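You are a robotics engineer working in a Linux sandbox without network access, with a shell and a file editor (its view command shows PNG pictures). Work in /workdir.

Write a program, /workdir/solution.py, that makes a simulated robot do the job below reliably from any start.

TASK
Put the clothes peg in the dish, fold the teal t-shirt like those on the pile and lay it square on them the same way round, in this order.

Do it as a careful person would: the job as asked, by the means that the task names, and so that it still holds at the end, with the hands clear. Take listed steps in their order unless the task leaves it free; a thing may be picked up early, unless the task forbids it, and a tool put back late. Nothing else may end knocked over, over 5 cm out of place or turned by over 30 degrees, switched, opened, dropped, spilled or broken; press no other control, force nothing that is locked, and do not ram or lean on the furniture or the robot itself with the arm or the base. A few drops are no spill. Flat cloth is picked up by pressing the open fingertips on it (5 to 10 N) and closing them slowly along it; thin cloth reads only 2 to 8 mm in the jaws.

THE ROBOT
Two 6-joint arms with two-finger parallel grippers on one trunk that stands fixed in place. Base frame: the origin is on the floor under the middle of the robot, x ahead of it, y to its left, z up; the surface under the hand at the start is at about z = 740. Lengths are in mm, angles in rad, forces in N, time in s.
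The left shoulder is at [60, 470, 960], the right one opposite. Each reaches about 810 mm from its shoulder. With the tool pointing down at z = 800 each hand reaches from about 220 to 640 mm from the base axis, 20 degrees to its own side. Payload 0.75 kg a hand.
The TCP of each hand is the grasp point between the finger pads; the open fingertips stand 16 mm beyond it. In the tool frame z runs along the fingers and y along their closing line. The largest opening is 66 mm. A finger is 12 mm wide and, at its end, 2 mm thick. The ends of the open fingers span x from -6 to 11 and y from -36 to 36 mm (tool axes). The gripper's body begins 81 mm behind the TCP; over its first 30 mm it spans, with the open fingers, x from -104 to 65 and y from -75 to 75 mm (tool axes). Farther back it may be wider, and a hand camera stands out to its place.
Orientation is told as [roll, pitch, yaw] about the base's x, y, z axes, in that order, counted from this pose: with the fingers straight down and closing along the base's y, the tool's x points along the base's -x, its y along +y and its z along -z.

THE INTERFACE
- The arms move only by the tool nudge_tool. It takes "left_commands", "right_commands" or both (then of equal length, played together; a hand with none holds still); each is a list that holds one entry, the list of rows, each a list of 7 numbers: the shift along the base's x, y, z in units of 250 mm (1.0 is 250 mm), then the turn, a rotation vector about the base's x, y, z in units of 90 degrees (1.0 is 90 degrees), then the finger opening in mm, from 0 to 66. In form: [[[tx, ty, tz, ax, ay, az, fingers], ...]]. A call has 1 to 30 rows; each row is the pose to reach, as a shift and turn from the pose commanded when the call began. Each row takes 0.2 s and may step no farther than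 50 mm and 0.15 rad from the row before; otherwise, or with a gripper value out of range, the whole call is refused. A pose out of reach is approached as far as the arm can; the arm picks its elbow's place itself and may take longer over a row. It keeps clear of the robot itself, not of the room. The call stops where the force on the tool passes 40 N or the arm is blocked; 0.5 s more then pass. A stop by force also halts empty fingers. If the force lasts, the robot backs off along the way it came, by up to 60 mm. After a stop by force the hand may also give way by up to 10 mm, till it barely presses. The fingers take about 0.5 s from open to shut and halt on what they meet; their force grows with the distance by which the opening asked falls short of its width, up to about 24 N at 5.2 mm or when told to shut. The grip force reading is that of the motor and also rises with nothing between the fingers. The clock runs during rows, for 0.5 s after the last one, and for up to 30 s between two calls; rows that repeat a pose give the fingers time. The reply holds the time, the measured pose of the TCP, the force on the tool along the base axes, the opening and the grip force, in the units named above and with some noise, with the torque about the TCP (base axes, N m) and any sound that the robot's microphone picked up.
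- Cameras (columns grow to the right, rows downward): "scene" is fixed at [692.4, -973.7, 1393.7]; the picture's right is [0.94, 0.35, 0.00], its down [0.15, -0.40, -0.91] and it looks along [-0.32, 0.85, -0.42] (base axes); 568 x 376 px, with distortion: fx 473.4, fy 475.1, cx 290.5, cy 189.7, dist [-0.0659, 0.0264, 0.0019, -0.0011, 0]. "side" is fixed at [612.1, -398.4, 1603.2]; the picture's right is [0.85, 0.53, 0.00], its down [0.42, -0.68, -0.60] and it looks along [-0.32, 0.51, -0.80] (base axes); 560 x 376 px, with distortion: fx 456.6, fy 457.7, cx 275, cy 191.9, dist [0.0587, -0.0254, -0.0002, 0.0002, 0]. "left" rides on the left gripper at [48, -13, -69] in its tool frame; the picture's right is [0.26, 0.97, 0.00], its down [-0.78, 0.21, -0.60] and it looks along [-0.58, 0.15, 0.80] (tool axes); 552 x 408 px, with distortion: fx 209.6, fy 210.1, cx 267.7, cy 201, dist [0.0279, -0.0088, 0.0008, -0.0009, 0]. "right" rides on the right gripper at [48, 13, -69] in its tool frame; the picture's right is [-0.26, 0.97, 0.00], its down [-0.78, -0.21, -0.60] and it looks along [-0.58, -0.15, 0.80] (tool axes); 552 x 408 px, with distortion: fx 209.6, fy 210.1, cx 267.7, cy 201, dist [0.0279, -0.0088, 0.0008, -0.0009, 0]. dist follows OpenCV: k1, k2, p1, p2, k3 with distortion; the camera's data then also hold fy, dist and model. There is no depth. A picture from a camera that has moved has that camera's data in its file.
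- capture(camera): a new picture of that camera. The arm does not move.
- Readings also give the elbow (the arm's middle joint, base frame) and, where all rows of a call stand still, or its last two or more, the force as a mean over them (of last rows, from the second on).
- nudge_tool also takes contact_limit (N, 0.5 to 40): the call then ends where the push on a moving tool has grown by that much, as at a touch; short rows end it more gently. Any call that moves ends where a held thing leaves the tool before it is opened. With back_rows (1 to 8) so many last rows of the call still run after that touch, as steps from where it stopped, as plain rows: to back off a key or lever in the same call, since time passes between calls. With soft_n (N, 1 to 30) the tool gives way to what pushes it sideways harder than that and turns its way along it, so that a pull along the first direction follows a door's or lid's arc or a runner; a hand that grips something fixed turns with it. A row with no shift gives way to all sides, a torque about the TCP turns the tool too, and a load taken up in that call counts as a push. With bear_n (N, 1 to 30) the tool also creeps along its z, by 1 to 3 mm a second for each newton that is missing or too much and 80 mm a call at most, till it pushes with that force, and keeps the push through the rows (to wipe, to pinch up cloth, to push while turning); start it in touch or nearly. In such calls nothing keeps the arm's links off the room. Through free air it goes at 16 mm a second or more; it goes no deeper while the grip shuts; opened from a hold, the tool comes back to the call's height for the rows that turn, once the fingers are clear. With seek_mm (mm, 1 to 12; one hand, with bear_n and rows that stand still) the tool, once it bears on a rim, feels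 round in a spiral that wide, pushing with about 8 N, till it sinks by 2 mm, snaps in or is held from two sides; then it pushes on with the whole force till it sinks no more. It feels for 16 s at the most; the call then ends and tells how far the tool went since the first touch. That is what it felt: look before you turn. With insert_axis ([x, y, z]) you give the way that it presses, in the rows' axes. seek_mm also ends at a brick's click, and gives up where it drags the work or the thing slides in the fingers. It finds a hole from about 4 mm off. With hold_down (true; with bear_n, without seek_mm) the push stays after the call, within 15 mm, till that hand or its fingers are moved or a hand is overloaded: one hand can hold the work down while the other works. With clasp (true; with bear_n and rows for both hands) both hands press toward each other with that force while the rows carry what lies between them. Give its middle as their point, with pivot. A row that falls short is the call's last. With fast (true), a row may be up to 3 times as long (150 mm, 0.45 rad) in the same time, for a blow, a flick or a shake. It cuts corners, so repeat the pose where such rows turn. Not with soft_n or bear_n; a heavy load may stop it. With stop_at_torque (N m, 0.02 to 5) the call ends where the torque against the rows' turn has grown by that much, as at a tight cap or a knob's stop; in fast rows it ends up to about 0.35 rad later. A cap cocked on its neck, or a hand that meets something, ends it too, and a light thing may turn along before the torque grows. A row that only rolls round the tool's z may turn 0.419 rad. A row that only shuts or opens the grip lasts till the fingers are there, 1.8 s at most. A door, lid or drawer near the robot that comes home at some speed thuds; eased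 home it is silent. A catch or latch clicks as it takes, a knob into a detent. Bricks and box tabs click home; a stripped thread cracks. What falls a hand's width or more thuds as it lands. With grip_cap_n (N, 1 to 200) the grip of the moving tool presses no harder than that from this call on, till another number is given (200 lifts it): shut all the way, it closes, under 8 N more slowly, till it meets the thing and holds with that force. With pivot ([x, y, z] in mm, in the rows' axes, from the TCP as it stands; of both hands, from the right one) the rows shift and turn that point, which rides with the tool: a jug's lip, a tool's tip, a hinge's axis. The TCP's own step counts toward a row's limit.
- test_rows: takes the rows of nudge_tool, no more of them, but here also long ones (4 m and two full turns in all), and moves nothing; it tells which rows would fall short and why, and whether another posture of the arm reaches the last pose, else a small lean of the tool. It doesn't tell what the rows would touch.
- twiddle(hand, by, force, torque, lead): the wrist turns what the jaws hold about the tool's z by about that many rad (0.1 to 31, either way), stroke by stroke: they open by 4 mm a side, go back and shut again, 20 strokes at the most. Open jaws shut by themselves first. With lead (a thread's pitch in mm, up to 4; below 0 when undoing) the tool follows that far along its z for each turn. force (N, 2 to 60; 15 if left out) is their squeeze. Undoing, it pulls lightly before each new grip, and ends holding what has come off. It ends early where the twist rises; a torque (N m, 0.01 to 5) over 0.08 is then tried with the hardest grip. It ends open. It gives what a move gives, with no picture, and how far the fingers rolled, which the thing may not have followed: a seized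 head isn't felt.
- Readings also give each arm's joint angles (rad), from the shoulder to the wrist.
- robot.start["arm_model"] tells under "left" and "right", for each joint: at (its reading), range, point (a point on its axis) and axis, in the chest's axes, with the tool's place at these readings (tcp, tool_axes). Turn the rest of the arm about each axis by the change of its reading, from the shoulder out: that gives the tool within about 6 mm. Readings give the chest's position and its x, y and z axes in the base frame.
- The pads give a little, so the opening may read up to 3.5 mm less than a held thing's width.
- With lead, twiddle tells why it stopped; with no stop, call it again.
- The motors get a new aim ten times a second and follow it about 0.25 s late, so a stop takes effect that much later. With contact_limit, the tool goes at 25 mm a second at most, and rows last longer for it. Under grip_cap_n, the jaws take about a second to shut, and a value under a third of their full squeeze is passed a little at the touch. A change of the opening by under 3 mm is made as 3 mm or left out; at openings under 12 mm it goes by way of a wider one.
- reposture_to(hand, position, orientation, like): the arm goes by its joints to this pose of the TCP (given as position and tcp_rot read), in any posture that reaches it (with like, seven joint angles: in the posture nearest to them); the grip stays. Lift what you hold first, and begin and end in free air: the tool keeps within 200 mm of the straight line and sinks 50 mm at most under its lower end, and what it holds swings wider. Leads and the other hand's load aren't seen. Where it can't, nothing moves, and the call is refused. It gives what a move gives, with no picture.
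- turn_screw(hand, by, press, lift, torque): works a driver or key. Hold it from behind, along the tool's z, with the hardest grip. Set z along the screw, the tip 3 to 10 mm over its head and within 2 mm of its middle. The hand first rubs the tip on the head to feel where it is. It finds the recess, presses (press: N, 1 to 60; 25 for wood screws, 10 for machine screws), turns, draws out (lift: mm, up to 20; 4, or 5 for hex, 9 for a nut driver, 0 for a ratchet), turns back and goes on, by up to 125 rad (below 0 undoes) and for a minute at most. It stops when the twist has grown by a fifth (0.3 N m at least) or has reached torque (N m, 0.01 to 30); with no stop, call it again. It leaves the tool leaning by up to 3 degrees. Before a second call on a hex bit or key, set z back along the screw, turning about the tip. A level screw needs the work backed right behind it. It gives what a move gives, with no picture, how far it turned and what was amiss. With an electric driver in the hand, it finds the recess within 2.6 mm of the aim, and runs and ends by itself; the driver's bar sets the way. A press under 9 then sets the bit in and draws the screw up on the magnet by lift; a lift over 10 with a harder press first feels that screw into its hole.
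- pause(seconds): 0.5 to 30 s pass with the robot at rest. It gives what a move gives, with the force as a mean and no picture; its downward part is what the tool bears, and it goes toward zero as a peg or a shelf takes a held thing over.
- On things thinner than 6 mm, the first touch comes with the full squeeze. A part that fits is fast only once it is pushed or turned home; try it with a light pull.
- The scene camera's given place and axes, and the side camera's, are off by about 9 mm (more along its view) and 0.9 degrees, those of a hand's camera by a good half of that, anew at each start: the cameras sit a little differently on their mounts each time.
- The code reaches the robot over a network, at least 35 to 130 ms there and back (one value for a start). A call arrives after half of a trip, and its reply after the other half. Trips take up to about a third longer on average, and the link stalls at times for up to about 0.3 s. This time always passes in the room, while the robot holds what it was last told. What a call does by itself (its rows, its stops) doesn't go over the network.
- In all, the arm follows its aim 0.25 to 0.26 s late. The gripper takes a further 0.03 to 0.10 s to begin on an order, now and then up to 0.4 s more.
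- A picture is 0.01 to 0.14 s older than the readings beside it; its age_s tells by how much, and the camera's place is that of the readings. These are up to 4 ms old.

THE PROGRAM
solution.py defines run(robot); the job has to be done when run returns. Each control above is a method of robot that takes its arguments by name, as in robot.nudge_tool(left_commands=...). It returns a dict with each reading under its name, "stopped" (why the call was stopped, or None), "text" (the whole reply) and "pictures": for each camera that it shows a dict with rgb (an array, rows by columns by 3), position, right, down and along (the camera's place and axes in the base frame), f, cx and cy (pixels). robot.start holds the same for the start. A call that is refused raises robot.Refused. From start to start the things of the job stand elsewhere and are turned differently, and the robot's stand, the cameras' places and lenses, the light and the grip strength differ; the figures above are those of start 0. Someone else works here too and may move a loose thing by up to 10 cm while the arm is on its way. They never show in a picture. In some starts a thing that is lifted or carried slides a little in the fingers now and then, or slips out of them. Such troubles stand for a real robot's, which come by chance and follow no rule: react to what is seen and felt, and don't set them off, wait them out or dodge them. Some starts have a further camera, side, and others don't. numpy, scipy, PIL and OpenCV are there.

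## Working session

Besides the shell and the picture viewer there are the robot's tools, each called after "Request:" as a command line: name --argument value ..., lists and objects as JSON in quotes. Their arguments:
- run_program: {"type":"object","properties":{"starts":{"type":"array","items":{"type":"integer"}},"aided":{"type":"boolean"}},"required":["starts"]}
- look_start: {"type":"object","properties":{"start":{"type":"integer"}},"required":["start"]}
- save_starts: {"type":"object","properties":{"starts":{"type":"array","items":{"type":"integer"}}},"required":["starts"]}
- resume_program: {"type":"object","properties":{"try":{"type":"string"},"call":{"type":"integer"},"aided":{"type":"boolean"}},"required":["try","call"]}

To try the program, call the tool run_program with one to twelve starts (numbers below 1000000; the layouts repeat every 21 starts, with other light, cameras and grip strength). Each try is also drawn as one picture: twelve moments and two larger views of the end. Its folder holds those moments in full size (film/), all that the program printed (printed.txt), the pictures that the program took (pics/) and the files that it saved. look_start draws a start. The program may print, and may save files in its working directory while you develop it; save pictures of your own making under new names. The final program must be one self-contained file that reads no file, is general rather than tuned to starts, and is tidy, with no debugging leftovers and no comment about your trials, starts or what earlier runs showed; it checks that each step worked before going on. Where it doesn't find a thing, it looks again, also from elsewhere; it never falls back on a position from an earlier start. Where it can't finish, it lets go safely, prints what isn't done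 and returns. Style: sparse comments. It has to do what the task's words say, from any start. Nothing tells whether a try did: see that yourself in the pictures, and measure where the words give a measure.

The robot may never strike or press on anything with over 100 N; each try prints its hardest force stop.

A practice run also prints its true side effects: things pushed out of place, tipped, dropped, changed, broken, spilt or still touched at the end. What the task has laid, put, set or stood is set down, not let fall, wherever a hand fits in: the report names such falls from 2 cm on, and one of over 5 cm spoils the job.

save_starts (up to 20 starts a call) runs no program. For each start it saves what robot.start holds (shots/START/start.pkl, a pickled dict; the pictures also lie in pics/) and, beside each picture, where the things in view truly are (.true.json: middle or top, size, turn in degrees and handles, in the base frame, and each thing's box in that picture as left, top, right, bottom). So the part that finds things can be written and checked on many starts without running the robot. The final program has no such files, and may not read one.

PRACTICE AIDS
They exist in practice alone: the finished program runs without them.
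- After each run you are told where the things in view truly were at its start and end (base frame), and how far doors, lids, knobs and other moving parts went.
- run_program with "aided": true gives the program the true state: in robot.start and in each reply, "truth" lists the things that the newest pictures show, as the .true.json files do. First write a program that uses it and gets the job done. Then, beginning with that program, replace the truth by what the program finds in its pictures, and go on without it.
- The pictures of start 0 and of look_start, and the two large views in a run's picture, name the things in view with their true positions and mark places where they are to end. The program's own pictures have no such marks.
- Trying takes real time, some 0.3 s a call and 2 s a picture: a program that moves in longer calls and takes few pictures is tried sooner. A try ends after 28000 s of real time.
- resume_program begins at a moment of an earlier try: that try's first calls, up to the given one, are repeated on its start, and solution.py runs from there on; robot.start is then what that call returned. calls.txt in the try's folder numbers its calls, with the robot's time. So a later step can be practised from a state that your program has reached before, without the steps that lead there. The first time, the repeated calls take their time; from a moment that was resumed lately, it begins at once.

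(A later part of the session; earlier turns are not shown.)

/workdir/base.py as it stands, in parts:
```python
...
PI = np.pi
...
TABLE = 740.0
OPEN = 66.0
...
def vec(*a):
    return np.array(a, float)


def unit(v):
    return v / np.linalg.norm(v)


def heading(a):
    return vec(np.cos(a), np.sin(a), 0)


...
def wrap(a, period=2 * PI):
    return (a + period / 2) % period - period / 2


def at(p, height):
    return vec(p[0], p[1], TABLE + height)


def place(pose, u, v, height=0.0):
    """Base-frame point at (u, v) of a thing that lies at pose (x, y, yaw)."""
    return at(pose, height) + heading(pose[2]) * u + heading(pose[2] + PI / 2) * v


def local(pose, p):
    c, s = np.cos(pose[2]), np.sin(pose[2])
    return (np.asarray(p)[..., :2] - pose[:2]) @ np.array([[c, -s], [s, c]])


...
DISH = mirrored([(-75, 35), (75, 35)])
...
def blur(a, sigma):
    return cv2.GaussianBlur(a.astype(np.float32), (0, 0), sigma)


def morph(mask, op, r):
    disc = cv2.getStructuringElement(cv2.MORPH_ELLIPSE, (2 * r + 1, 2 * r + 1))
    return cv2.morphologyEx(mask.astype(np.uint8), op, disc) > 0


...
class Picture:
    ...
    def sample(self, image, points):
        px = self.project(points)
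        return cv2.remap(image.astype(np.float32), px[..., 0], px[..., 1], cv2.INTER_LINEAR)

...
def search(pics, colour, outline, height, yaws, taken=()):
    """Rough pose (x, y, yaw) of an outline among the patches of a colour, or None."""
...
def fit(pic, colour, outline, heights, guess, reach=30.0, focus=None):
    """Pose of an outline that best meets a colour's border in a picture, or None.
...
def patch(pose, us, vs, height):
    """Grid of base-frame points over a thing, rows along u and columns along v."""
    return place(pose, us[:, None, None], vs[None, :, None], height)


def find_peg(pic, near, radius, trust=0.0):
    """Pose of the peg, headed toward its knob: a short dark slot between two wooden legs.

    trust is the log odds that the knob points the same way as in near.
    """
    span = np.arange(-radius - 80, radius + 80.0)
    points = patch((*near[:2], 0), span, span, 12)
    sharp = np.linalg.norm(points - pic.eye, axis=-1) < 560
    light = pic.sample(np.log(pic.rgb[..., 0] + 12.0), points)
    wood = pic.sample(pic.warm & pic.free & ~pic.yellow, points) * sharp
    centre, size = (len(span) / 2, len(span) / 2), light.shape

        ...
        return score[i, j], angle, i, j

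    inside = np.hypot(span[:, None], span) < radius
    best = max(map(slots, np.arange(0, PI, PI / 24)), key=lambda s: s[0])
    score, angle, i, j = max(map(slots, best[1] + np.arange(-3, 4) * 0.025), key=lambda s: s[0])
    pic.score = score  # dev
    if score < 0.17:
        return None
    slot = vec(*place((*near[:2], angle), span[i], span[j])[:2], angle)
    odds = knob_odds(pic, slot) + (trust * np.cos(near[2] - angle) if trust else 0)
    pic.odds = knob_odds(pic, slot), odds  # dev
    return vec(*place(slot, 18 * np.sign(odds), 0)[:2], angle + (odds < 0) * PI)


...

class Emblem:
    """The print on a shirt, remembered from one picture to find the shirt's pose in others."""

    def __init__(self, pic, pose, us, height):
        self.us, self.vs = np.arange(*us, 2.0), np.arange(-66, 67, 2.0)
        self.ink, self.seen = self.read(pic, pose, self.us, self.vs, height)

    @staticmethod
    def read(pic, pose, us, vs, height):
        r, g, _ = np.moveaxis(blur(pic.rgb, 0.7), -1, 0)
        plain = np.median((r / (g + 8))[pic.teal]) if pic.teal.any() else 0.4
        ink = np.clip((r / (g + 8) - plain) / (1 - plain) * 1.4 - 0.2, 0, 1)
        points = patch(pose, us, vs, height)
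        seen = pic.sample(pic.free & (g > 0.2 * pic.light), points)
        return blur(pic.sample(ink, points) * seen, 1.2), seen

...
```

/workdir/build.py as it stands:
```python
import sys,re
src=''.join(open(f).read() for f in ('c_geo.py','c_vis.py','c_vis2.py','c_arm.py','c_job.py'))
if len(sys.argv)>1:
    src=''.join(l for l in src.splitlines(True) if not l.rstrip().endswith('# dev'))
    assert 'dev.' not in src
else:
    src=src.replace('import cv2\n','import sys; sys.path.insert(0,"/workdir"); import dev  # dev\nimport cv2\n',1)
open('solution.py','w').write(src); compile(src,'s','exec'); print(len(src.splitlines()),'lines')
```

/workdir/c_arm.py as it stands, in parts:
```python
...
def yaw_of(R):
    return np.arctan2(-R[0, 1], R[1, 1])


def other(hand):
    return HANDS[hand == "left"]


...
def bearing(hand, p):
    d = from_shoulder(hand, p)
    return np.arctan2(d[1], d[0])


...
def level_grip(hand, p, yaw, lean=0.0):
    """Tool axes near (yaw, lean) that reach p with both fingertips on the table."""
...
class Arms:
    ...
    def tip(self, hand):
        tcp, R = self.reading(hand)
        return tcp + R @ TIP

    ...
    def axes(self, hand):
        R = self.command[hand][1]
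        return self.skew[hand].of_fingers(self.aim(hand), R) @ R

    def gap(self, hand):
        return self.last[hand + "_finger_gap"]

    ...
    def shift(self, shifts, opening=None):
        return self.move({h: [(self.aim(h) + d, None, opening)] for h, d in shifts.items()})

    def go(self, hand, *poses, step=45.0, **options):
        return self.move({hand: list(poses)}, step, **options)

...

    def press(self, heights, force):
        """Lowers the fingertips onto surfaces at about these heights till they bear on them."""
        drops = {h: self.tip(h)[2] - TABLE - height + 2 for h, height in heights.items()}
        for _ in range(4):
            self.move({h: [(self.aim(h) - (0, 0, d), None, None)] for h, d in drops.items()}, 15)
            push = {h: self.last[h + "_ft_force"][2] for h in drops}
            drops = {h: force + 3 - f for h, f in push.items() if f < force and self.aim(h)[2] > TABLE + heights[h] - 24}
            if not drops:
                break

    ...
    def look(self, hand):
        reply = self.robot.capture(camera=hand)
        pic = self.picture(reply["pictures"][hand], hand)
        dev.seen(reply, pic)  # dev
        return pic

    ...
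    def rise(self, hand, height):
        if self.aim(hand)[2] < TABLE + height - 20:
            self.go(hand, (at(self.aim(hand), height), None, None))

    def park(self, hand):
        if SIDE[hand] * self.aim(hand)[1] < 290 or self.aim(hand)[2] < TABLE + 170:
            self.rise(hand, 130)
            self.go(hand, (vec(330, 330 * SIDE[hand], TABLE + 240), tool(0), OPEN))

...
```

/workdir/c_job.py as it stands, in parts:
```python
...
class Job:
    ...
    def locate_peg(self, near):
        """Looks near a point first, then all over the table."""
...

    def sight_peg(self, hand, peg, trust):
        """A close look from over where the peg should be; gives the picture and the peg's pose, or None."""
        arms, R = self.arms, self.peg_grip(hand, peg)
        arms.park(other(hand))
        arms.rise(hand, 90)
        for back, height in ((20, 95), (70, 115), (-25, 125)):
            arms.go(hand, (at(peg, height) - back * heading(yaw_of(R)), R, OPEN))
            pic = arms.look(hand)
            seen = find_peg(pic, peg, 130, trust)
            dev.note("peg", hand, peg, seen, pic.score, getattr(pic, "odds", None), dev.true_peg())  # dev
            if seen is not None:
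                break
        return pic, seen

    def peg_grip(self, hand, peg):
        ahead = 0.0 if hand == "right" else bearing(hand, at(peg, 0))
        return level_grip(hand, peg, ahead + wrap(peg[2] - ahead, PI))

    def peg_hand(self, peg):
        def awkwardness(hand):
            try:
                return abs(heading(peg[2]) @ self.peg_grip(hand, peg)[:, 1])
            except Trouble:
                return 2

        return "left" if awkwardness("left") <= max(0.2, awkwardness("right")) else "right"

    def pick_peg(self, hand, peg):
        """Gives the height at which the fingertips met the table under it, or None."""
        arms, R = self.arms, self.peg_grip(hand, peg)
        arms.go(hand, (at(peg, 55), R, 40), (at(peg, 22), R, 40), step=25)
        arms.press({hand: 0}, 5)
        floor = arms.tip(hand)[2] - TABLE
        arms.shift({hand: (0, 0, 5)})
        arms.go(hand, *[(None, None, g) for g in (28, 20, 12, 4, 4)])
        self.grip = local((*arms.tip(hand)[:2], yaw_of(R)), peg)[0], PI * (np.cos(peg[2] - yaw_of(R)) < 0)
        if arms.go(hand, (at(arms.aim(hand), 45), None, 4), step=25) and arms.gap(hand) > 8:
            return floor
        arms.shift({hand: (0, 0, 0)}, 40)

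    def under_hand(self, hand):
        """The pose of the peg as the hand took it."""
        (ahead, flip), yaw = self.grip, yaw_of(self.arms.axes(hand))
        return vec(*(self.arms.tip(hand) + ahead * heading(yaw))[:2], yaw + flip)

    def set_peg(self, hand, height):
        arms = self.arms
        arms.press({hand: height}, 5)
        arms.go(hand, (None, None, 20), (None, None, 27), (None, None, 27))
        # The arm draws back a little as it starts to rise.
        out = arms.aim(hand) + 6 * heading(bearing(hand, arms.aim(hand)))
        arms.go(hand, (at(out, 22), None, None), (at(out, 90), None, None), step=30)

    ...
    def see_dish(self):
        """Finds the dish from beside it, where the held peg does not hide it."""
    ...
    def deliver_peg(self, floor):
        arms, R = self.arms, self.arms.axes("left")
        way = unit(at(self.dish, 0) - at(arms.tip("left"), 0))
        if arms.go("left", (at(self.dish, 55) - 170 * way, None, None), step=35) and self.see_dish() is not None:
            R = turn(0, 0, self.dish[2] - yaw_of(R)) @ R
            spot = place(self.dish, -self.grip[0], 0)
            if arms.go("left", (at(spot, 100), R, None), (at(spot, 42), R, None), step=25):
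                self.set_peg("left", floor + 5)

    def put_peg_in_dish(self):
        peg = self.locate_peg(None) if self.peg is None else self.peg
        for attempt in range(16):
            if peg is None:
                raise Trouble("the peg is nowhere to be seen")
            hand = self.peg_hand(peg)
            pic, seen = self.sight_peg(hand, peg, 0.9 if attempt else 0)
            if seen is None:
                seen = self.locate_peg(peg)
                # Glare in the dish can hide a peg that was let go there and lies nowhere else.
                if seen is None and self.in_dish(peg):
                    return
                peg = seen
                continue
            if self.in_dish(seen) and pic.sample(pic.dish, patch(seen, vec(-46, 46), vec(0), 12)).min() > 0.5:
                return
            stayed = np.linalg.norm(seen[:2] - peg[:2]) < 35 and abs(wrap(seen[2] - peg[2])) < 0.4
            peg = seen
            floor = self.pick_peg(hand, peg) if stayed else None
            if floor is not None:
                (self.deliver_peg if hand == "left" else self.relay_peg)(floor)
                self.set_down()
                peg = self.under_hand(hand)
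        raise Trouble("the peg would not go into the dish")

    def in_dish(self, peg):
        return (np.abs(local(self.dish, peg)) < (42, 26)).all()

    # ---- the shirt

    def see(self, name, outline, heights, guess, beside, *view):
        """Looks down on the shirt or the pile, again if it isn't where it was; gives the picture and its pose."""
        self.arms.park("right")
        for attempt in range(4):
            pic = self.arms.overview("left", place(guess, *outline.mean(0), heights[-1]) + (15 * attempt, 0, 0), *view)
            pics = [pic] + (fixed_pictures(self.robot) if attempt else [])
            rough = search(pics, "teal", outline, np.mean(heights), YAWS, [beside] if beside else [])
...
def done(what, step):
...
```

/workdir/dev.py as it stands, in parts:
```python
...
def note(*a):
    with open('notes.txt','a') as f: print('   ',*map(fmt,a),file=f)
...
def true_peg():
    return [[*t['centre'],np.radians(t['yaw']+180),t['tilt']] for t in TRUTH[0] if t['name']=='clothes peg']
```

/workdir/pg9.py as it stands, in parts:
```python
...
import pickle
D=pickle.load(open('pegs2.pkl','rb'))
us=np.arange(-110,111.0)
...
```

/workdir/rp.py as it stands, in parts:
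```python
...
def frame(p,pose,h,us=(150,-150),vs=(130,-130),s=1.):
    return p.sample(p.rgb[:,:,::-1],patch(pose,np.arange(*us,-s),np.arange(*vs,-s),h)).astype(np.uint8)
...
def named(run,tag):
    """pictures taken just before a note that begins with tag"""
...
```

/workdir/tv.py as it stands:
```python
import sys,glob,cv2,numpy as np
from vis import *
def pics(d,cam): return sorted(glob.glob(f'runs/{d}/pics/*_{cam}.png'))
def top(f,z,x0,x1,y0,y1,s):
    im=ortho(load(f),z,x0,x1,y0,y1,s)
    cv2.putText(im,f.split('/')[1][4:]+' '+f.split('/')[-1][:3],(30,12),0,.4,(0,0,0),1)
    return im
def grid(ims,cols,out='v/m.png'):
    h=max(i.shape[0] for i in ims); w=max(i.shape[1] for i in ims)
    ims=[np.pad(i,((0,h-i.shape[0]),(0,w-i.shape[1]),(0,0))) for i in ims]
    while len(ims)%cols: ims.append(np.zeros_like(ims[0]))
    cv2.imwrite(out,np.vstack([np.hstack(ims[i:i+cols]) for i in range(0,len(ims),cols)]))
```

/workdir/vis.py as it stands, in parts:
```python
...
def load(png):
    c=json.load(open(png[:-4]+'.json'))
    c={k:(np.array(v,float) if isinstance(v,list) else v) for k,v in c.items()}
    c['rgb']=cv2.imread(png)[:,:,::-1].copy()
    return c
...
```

View /workdir/v/a.png

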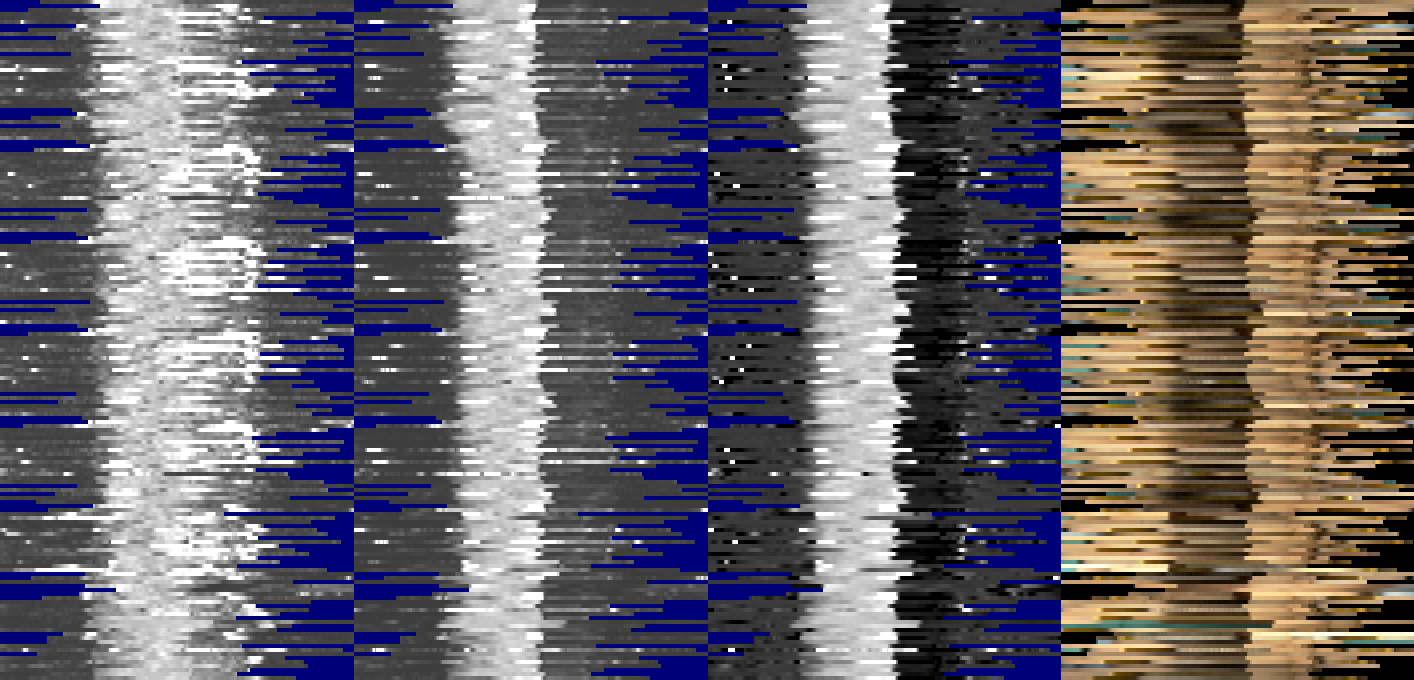

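```bash
cd /workdir && cat > pg10.py <<'E'
from rp import *
import pickle
D=pickle.load(open('pegs2.pkl','rb'))
def profile_fit(pic, slot):
    """The best middle of the peg along a slot, with its score: a cleft, then a round body between two flanks."""
    us = np.arange(-85, 86.0)
    points = patch(slot, us, np.arange(-16, 17.0), 12)
    grey = cv2.blur(pic.sample(np.log(pic.rgb.sum(-1) + 30.0), points), (1, 5))
    seen = morph(pic.sample(pic.free, points) > 0.9, cv2.MORPH_ERODE, 3)[:, 7:26].all(1)
    slope = np.abs(cv2.Sobel(grey, -1, 1, 0))
    flanks = np.minimum(slope[:, 6:13].max(1), slope[:, 20:27].max(1))
    depth = np.minimum(grey[:, 10:13].max(1), grey[:, 20:23].max(1)) - grey[:, 15:18].mean(1)
    flanks, depth = (a / max(np.median(a[65:106]), 0.02) for a in (flanks, depth))
    cleft = seen * (np.clip(depth, 0, 0.7) - 0.35)
    body = seen * (np.clip(flanks, 0, 0.5) - 0.25 + np.clip(-depth, -0.5, 0.25) - 0.1)
    return max((cleft[(us > u - 50) & (us < u + 8)].sum() + body[(us > u + 8) & (us < u + 45)].sum(), u) for u in range(0, 42))
R=[];ims=[]
for n,(r,i,p,g,s) in enumerate(D):
    if s is None: continue
    slot=vec(*place(s,-18,0)[:2],s[2])
    a=profile_fit(p,slot); b=profile_fit(p,slot+(0,0,PI))
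    R.append((a[0]-b[0],a[1]-18,n))
    if a[0]-b[0]<6 or abs(a[1]-21)>11:
        q=vec(*place(slot,a[1],0)[:2],s[2]) if a[0]>b[0] else vec(*place(slot,-b[1],0)[:2],s[2]+PI)
        im=frame(p,q,12,(80,-80),(30,-30),.6); cv2.putText(im,f'{n} {a[0]-b[0]:.0f} {a[1]-18}',(2,12),0,.45,(0,0,255),1)
        for u in (50,-50): cv2.line(im,(0,int((80-u)/.6)),(25,int((80-u)/.6)),(255,0,0),1)
        ims.append(im)
R=np.array(R); print(np.percentile(R[:,0],[0,2,5,10,25,50,75]).round(1),np.percentile(R[:,1],[0,5,25,50,75,95,100]),len(ims))
grid(ims[:42],14,'v/a.png')
E
python3 pg10.py
```

```text
[-17.1  -9.7   3.7   6.   12.8  17.   20.4] [-8.   -4.55 -2.    1.    3.   11.   15.  ] 19
```

View /workdir/v/a.png

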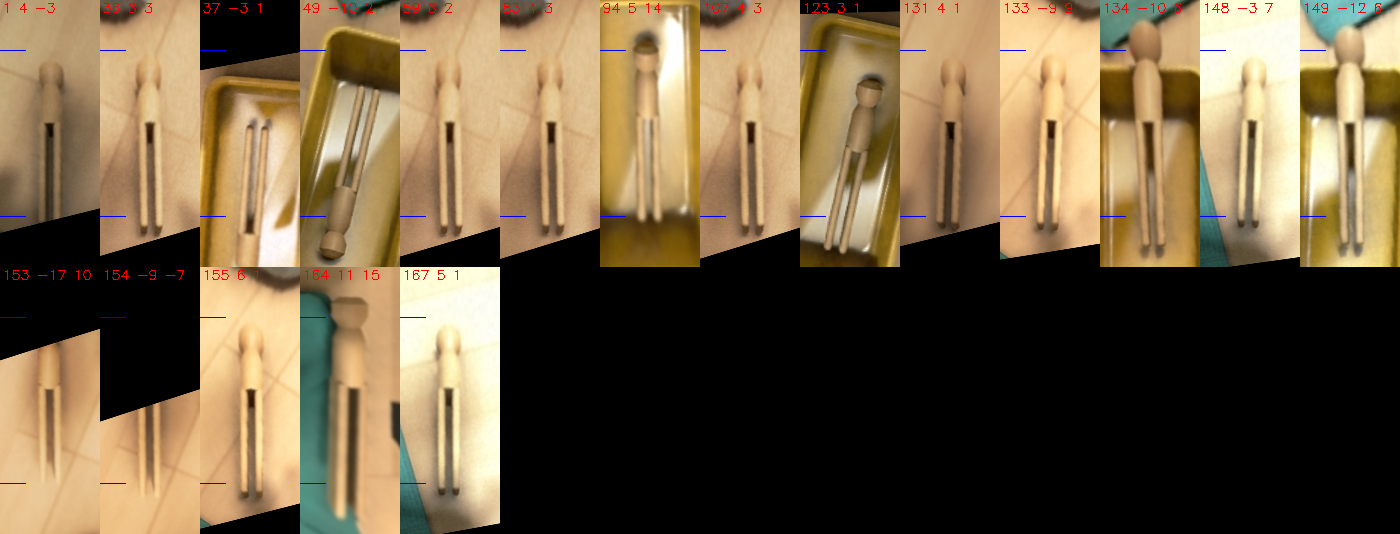

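```bash
cd /workdir && cat > pg11.py <<'E'
from rp import *
import pickle
D=pickle.load(open('pegs2.pkl','rb'))
ims=[]
L=[(n,d) for n,d in enumerate(D) if d[3][1]>350 and d[2].dish.sum()>3000]
print(len(L))
for n,(r,i,p,g,s) in L:
    if not (n in(37,49,94,123,134,149) or s is None or n%7==0): continue
    R,G,B=np.moveaxis(blur(p.rgb,.7),-1,0)
    hue=(G-B)/np.maximum(R-B,8)
    h0=np.median(hue[p.yellow&p.dish]); h1=np.median(hue[p.warm&~p.dish])
    x=(h0-hue)/(h0-h1)
    pts=patch(g,np.arange(100,-100,-1.),np.arange(48,-48,-1.),12)
    a=p.sample(p.rgb[:,:,::-1],pts).astype(np.uint8); b=np.repeat(np.clip(p.sample(x,pts)*200,0,255)[...,None],3,2).astype(np.uint8)
    m=p.sample(p.dish,pts)>.5; b[m&~morph(m,cv2.MORPH_ERODE,1)]=(0,0,255)
    cv2.putText(a,f'{n}',(2,12),0,.45,(0,0,255),1); cv2.putText(a,f'{h0:.2f} {h1:.2f}',(2,195),0,.4,(0,0,255),1)
    ims.append(np.hstack([a,b]))
print(len(ims)); grid(ims[:28],7,'v/a.png')
E
python3 pg11.py
```

```text
74
25
```

View /workdir/v/a.png

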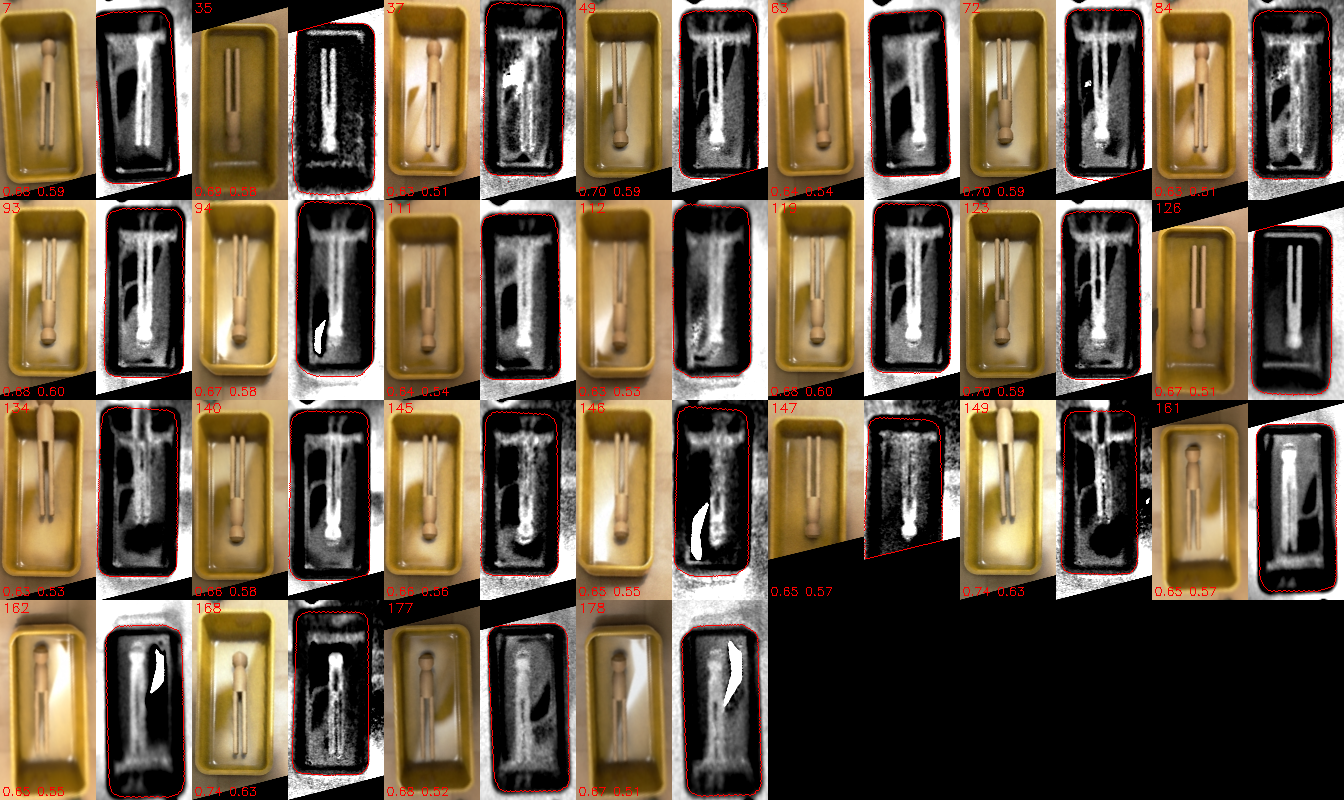

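```bash
cd /workdir && cat > pg12.py <<'E'
from rp import *
import pickle
D=pickle.load(open('pegs2.pkl','rb'))
def check(pic, near):
    r, g, b = np.moveaxis(blur(pic.rgb, 0.7), -1, 0)
    hue = (g - b) / np.maximum(r - b, 8)
    yellow, brown = np.median(hue[pic.yellow]), np.median(hue[pic.warm & ~pic.dish])
    woody = np.clip((yellow - hue) / (yellow - brown), 0, 1)
    clear = morph(np.pad(pic.free[1:-1, 1:-1], 1), cv2.MORPH_ERODE, 8)
    inner = morph(pic.dish, cv2.MORPH_ERODE, 6)
    rim = morph(pic.dish, cv2.MORPH_ERODE, 2) & ~inner & clear
    span=np.arange(-110,111.)
    crossing = pic.sample(blur(woody * rim, 3) / np.maximum(blur(rim, 3), 0.3), patch(near,span,span,30)).max()
    best=0
    for yaw in np.arange(-0.3,0.31,0.05):
        pts=patch(near+(0,0,yaw),np.arange(-70,71.),np.arange(-45,46.),12)
        bar=cv2.blur(pic.sample(np.where(inner&pic.free,woody,0),pts),(11,85))
        best=max(best,(bar[42:-42,14:-14]-np.maximum(bar[42:-42,:-28],bar[42:-42,28:])).max())
    return crossing,best
L=[(n,d) for n,d in enumerate(D) if d[3][1]>350 and d[2].dish.sum()>3000]
R=np.array([(n,*check(p,g)) for n,(r,i,p,g,s) in L])
print(' '.join(f'{n:.0f}:{a:.2f}' for n,a,b in R[np.argsort(-R[:,1])][:22]))
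print(' '.join(f'{n:.0f}:{b:.2f}' for n,a,b in R[np.argsort(R[:,2])][:22]))
print(np.median(R,0))
# empty dishes
E=[]
for r in ('026_start127','026_start130','026_start138','026_start142','026_start143','026_start145','026_start52','022_start126','022_start132','022_start140','022_start144'):
    for p in named(r,'dish')[:1]:
        d=fit(p,'dish',DISH,[5,30],search([p],'dish',DISH,20,np.arange(-PI,0,.1)),15)
        if d is not None: E.append(check(p,d))
print(np.round(E,2).T)
E
python3 pg12.py
```

```text
72:1.00 73:1.00 97:1.00 123:1.00 49:0.98 142:0.93 161:0.91 164:0.91 140:0.89 94:0.83 120:0.83 29:0.80 165:0.74 146:0.74 13:0.74 149:0.72 7:0.72 134:0.70 168:0.69 35:0.68 119:0.67 69:0.66
165:0.00 164:0.00 178:0.34 134:0.40 37:0.44 60:0.45 123:0.45 97:0.46 49:0.47 151:0.47 166:0.48 84:0.50 93:0.50 108:0.50 72:0.52 177:0.54 119:0.54 159:0.55 146:0.55 46:0.55 180:0.55 24:0.55
[101.5          0.42674755   0.60910133]Traceback (most recent call last):
  File "/workdir/pg12.py", line 29, in <module>
    d=fit(p,'dish',DISH,[5,30],search([p],'dish',DISH,20,np.arange(-PI,0,.1)),15)
  File "/workdir/base.py", line 286, in fit
    centre = place(guess, *middle)
  File "/workdir/base.py", line 49, in place
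    return at(pose, height) + heading(pose[2]) * u + heading(pose[2] + PI / 2) * v
           ~~^^^^^^^^^^^^^^
  File "/workdir/base.py", line 44, in at
    return vec(p[0], p[1], TABLE + height)
               ~^^^
TypeError: 'NoneType' object is not subscriptable
```

```bash
cd /workdir && cp c_job.py c_job_v26.bak && cp c_vis2.py c_vis2_v26.bak && python3 - <<'E'
s=open('c_vis2.py').read()
a=s.index("    slot = vec(*place((*near[:2], angle)"); b=s.index("class Emblem")
s=s[:a]+'''    slot = place((*near[:2], angle), span[i], span[j])[:2]
    fits = [peg_beyond(pic, vec(*slot, yaw)) for yaw in (angle, angle + PI)]
    pic.odds = abs(fits[0][0] - fits[1][0])  # dev
    return max(fits, key=lambda f: f[0] + trust * np.cos(f[1][2] - near[2]))[1]


def peg_beyond(pic, slot):
    """Score and pose of a peg whose knob lies ahead of the slot: a cleft, then a round body between two flanks."""
    us = np.arange(-85, 86.0)
    points = patch(slot, us, np.arange(-16, 17.0), 12)
    grey = cv2.blur(pic.sample(np.log(pic.rgb.sum(-1) + 30.0), points), (1, 5))
    seen = morph(pic.sample(pic.free, points) > 0.9, cv2.MORPH_ERODE, 3)[:, 7:26].all(1)
    slope = np.abs(cv2.Sobel(grey, -1, 1, 0))
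    flanks = np.minimum(slope[:, 6:13].max(1), slope[:, 20:27].max(1))
    depth = np.minimum(grey[:, 10:13].max(1), grey[:, 20:23].max(1)) - grey[:, 15:18].mean(1)
    flanks, depth = (a / max(np.median(a[np.abs(us) < 20]), 0.02) for a in (flanks, depth))
    cleft = seen * (np.clip(depth, 0, 0.7) - 0.35)
    body = seen * (np.clip(flanks, 0, 0.5) + np.clip(-depth, -0.5, 0.25) - 0.35)
    score, u = max((cleft[np.abs(us - u + 21) < 29].sum() + body[np.abs(us - u - 26) < 18].sum(), u) for u in range(42))
    return score, vec(*place(slot, u, 0)[:2], slot[2])


'''+s[b:]
s=s.replace("    trust is the log odds that the knob points the same way as in near.","    trust is the score that a knob gains by pointing the same way as in near.")
s=s.replace('def find_peg(pic, near, radius, trust=0.0):','def find_peg(pic, near, radius, trust=0.0):')
s=s.replace("trust * np.cos(f[1][2] - near[2]))[1]","(trust and trust * np.cos(f[1][2] - near[2])))[1]")
open('c_vis2.py','w').write(s)
E
python3 build.py; cp solution.py base.py
cat > pg13.py <<'E'
from rp import *
import pickle
D=pickle.load(open('pegs2.pkl','rb'))
L=[(n,d) for n,d in enumerate(D) if d[3][1]>350 and d[2].dish.sum()>3000]
o=[]
for n,(r,i,p,g,s) in L:
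    q=find_peg(p,g,130,3)
    if q is None: o.append(f'{n}:None'); continue
    m=[]
    for sg in (1,-1):
        us=sg*np.arange(30,100.); pts=patch(q,us,vec(0),12)
        out=(p.sample(p.dish,pts)<.5)[:,0]; vis=(p.sample(p.free,pts)>.9)[:,0]
        k=out.argmax() if out.any() else 69
        m.append(abs(us[k]) if vis[min(k+3,69)] else 99)
    if min(m)<68 or p.score<.25: o.append(f'{n}:{m[0]:.0f}/{m[1]:.0f} s{p.score:.2f} d{wrap(q[2]-g[2]):.2f} o{p.odds:.0f}')
print(len(L),' | '.join(o))
E
python3 pg13.py
```

```text
1238 lines
74 10:61/95 s0.70 d-0.03 o22 | 19:99/57 s0.28 d3.07 o16 | 24:84/85 s0.18 d-3.13 o19 | 27:99/62 s0.82 d-3.11 o12 | 32:58/99 s0.75 d-0.09 o22 | 40:78/88 s0.21 d-3.09 o17 | 46:99/71 s0.23 d3.10 o11 | 49:64/99 s0.21 d0.25 o10 | 55:62/99 s0.79 d-0.05 o22 | 60:81/89 s0.25 d0.01 o12 | 63:79/87 s0.20 d-3.09 o15 | 69:92/78 s0.21 d3.10 o17 | 72:None | 73:95/81 s0.20 d-3.13 o10 | 90:87/77 s0.25 d3.13 o17 | 93:None | 94:90/85 s0.24 d3.13 o15 | 97:99/80 s0.22 d-3.05 o6 | 103:66/99 s0.83 d-0.01 o22 | 111:None | 112:None | 119:None | 120:86/90 s0.22 d3.13 o17 | 123:54/99 s0.21 d0.22 o2 | 129:67/99 s0.88 d-0.02 o21 | 134:41/99 s0.43 d-0.02 o10 | 137:86/82 s0.18 d-3.13 o19 | 140:99/77 s0.23 d3.09 o16 | 142:99/91 s0.18 d-3.12 o10 | 145:None | 146:None | 149:41/99 s0.50 d0.03 o12 | 159:83/86 s0.18 d0.01 o19 | 161:None | 162:None | 164:30/30 s0.83 d0.01 o8 | 165:30/30 s1.01 d-0.02 o18 | 166:59/99 s0.31 d-0.03 o19 | 171:86/86 s0.18 d0.00 o18 | 174:99/87 s0.21 d0.05 o16 | 177:None | 178:None | 180:76/94 s0.22 d0.03 o21
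```

```bash
cd /workdir && python3 - <<'E'
s=open('c_job.py').read()
a=s.index("    def sight_peg("); b=s.index("    def under_hand(")
s=s[:a]+'''    def sight_peg(self, hand, peg, trust):
        """Looks closely where the peg should be; gives its pose, or None, and whether it lies down in the dish."""
        arms, R, found = self.arms, self.peg_grip(hand, peg), None
        arms.park(other(hand))
        arms.rise(hand, 90)
        ahead = heading(yaw_of(R))
        for back, height in ((30, 95), (75, 120), (-10, 140)):
            # A leaning camera sees less of the near end, so it stands farther back.
            arms.go(hand, (at(peg, height) - (back + 70 * max(R[:, 2] @ ahead, 0)) * ahead, R, OPEN))
            pic = arms.look(hand)
            seen = find_peg(pic, peg, 130, trust)
            dev.note("peg", hand, peg, seen, pic.score, getattr(pic, "odds", None), dev.true_peg())  # dev
            if seen is not None:
                if not self.near_dish(seen):
                    return seen, False
                if not pic.sample(pic.free & ~pic.dish, patch(seen, vec(-56, 0, 56), vec(0), 12)).any():
                    return seen, True
                found = seen
        return found, False

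    def near_dish(self, peg):
        return (np.abs(local(self.dish, peg)) < (70, 35)).all()

    def peg_grip(self, hand, peg):
        ahead = 0.0 if hand == "right" else bearing(hand, at(peg, 0))
        return level_grip(hand, peg, ahead + wrap(peg[2] - ahead, PI))

    def awkwardness(self, hand, peg):
        try:
            return abs(heading(peg[2]) @ self.peg_grip(hand, peg)[:, 1])
        except Trouble:
            return np.inf

    def pick_peg(self, hand, peg):
        """Gives the height at which the fingertips met the table under it, or None."""
        arms, R = self.arms, self.peg_grip(hand, peg)
        width = 32 if self.near_dish(peg) else 52
        arms.go(hand, (at(peg, 65), R, width), step=25)
        arms.go(hand, (at(peg, 14), None, None), step=10, contact_limit=16)
        arms.press({hand: 0}, 5, 16)
        floor = arms.tip(hand)[2] - TABLE
        arms.shift({hand: (0, 0, 5)})
        arms.go(hand, *[(None, None, g) for g in (*range(width - 8, 4, -8), 4, 4)])
        self.grip = local((*arms.tip(hand)[:2], yaw_of(R)), peg)[0], PI * (np.cos(peg[2] - yaw_of(R)) < 0)
        if arms.gap(hand) > 8 and arms.shift({hand: (0, 0, 45)}) and arms.gap(hand) > 8:
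            return np.clip(floor, -8, 4)
        arms.shift({hand: (0, 0, 0)}, width)

'''+s[b:]
s=s.replace('''        arms, R = self.arms, self.arms.axes("left")
        way = unit(at(self.dish, 0) - at(arms.tip("left"), 0))
        if arms.go("left", (at(self.dish, 55) - 170 * way, None, None), step=35) and self.see_dish() is not None:
''','''        arms, R = self.arms, self.arms.axes("left")
        way = at(self.dish, 0) - at(arms.tip("left"), 0)
        short = at(self.dish, 70) - unit(way) * min(np.linalg.norm(way), 170)
        if arms.go("left", (short, None, None), step=35) and self.see_dish() is not None:
''')
a=s.index("            hand = self.peg_hand(peg)"); b=s.index("            if floor is not None:")
s=s[:a]+'''            hand = "left" if self.awkwardness("left", peg) <= max(0.2, self.awkwardness("right", peg)) else "right"
            seen, home = self.sight_peg(hand, peg, 3 if attempt else 0)
            if home:
                return
            if seen is None:
                seen = self.locate_peg(peg)
                # Glare in the dish can hide a peg that was let go there and lies nowhere else.
                if seen is None and self.near_dish(peg):
                    return
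                peg = seen
                continue
            stayed = np.linalg.norm(seen[:2] - peg[:2]) < 35 and abs(wrap(seen[2] - peg[2])) < 0.4
            peg = seen
            floor = self.pick_peg(hand, peg) if stayed and self.awkwardness(hand, peg) <= 1 else None
'''+s[b:]
a=s.index("    def in_dish("); b=s.index("    # ---- the shirt")
s=s[:a]+s[b:]
open('c_job.py','w').write(s)
E
grep -n "in_dish\|peg_hand" c_job.py; sed -n 1,40p runs/026_start145/notes.txt | grep -v "look\|pic " | cut -c1-170
```

```text
161:    def put_peg_in_dish(self):
522:    steps = [("finding the things", job.survey), ("putting the peg in the dish", job.put_peg_in_dish),
    survey [248,90,-0.00] [365,462,-0.00] [556,462,1.60] [307,-235,1.26]
[1] sight_peg<put_peg_in_dish t=4 |r 299,-254,839 lag=2,0,-4 F=4,4,-0 gap=66.1
    peg right [307,-235,1.26] [302,-233,1.26] 0.55 [1.87,1.87] [[297,-236,748,1.27,0]]
[3] pick_peg<put_peg_in_dish t=6 |r 302,-234,771 lag=-0,1,-9 F=2,2,3 gap=40.0
[4] press<pick_peg t=7 |r 301,-234,739 lag=1,1,-9 F=0,-0,8 gap=40.0
[5] pick_peg<put_peg_in_dish t=7 |r 301,-234,739 lag=1,1,-4 F=0,1,-0 gap=40.3
[6] pick_peg<put_peg_in_dish t=9 |r 299,-236,739 lag=3,3,-4 F=3,2,1 gap=12.9
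[7] pick_peg<put_peg_in_dish t=10 |r 295,-239,784 lag=7,6,1 F=-1,-1,-4 gap=12.9
[8] relay_peg<put_peg_in_dish t=12 |r 314,-148,778 lag=4,6,-3 F=-3,-6,1 gap=12.9
[9] press<set_peg t=13 |r 315,-146,739 lag=3,4,-6 F=-2,-2,3 gap=12.9
[10] press<set_peg t=14 |r 316,-146,738 lag=2,4,-10 F=-3,-4,11 gap=12.9
[11] set_peg<relay_peg t=15 |r 312,-148,738 lag=6,6,-10 F=-6,-8,19 gap=25.2
[12] set_peg<relay_peg t=17 |r 314,-144,822 lag=8,7,8 F=-2,-1,-4 gap=27.4
[13] rise<park t=18 |r 315,-142,862 lag=6,5,8 F=-1,-0,-4 gap=27.4
[14] park<sight_peg t=21 |r 329,-327,984 lag=1,-3,-4 F=5,3,2 gap=66.1
[15] sight_peg<put_peg_in_dish t=24 |l 303,-117,831 lag=2,-6,4 F=-4,9,0 gap=66.1
    peg left [312,-141,1.98] [311,-154,1.94] 0.44 [3.0,3.9] [[316,-148,748,1.97,0]]
[17] pick_peg<put_peg_in_dish t=26 |l 313,-147,760 lag=-3,-7,2 F=-2,6,3 gap=39.5
[18] press<pick_peg t=27 |l 314,-148,747 lag=-3,-5,-7 F=-3,10,6 gap=39.5
[19] pick_peg<put_peg_in_dish t=28 |l 314,-149,747 lag=-3,-5,-2 F=-3,6,8 gap=39.5
[20] pick_peg<put_peg_in_dish t=30 |l 307,-152,747 lag=4,-2,-2 F=-3,6,6 gap=12.9
[21] pick_peg<put_peg_in_dish t=31 |l 306,-147,765 lag=5,-6,20 F=4,-10,-4 gap=12.9
[22] deliver_peg<put_peg_in_dish t=34 |l 486,305,795 lag=6,0,-0 F=-4,0,1 gap=12.9
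[23] see_dish<deliver_peg t=36 |l 638,461,888 lag=3,3,2 F=-12,-0,-2 gap=12.9
    dish [556,462,-1.54] [538,456,-1.54] [539,460,-1.57]
[25] deliver_peg<put_peg_in_dish t=39 |l 538,462,786 lag=2,2,-4 F=0,-0,2 gap=12.9
[26] press<set_peg t=40 |l 538,462,750 lag=2,2,-4 F=0,0,3 gap=12.9
[27] press<set_peg t=41 |l 538,462,745 lag=2,2,-5 F=1,1,3 gap=12.9
[28] press<set_peg t=42 |l 538,461,744 lag=2,2,-9 F=-5,-1,10 gap=12.9
[29] set_peg<deliver_peg t=43 |l 539,462,744 lag=0,2,-10 F=-2,0,9 gap=26.0
[30] set_peg<deliver_peg t=45 |l 538,462,819 lag=7,2,11 F=-0,0,-4 gap=26.6
[31] sight_peg<put_peg_in_dish t=46 |l 535,478,827 lag=3,0,8 F=10,-0,-3 gap=65.5
```

```bash
cd /workdir && python3 - <<'E'
s=open('c_job.py').read()
s=s.replace('''        arms.go(hand, (at(peg, 65), R, width), step=25)
        arms.go(hand, (at(peg, 14), None, None), step=10, contact_limit=16)
        arms.press({hand: 0}, 5, 16)
''','''        arms.go(hand, (at(peg, 75), R, width), (at(peg, 55), R, width), step=25)
        arms.press({hand: 0}, 5, contact_limit=16)
''')
s=s.replace("        arms.press({hand: height}, 5)\n","        arms.press({hand: height}, 5, contact_limit=16)\n")
open('c_job.py','w').write(s)
s=open('c_arm.py').read()
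s=s.replace("def press(self, heights, force):","def press(self, heights, force, **options):")
s=s.replace("for h, d in drops.items()}, 15)","for h, d in drops.items()}, 15, **options)")
open('c_arm.py','w').write(s)
E
python3 build.py; cp solution.py base.py
cat > exp10.py <<'E'

def run(robot):
    job = Job(robot)
    if done("survey", job.survey): done("peg", job.put_peg_in_dish)
    dev.note("END", job.dish)
E
cat base.py exp10.py > solution.py
cat > pgs.sh <<'E'
for r in runs/$1_*; do echo "== $r $(grep -c '^\[' $r/notes.txt) calls $(cat $r/printed.txt | head -c 200)"; grep -E "^    peg |stopp|OUT|Trouble|Error" $r/notes.txt | cut -c1-150 | tail -${2:-9}; done
E
```

```text
1243 lines
```

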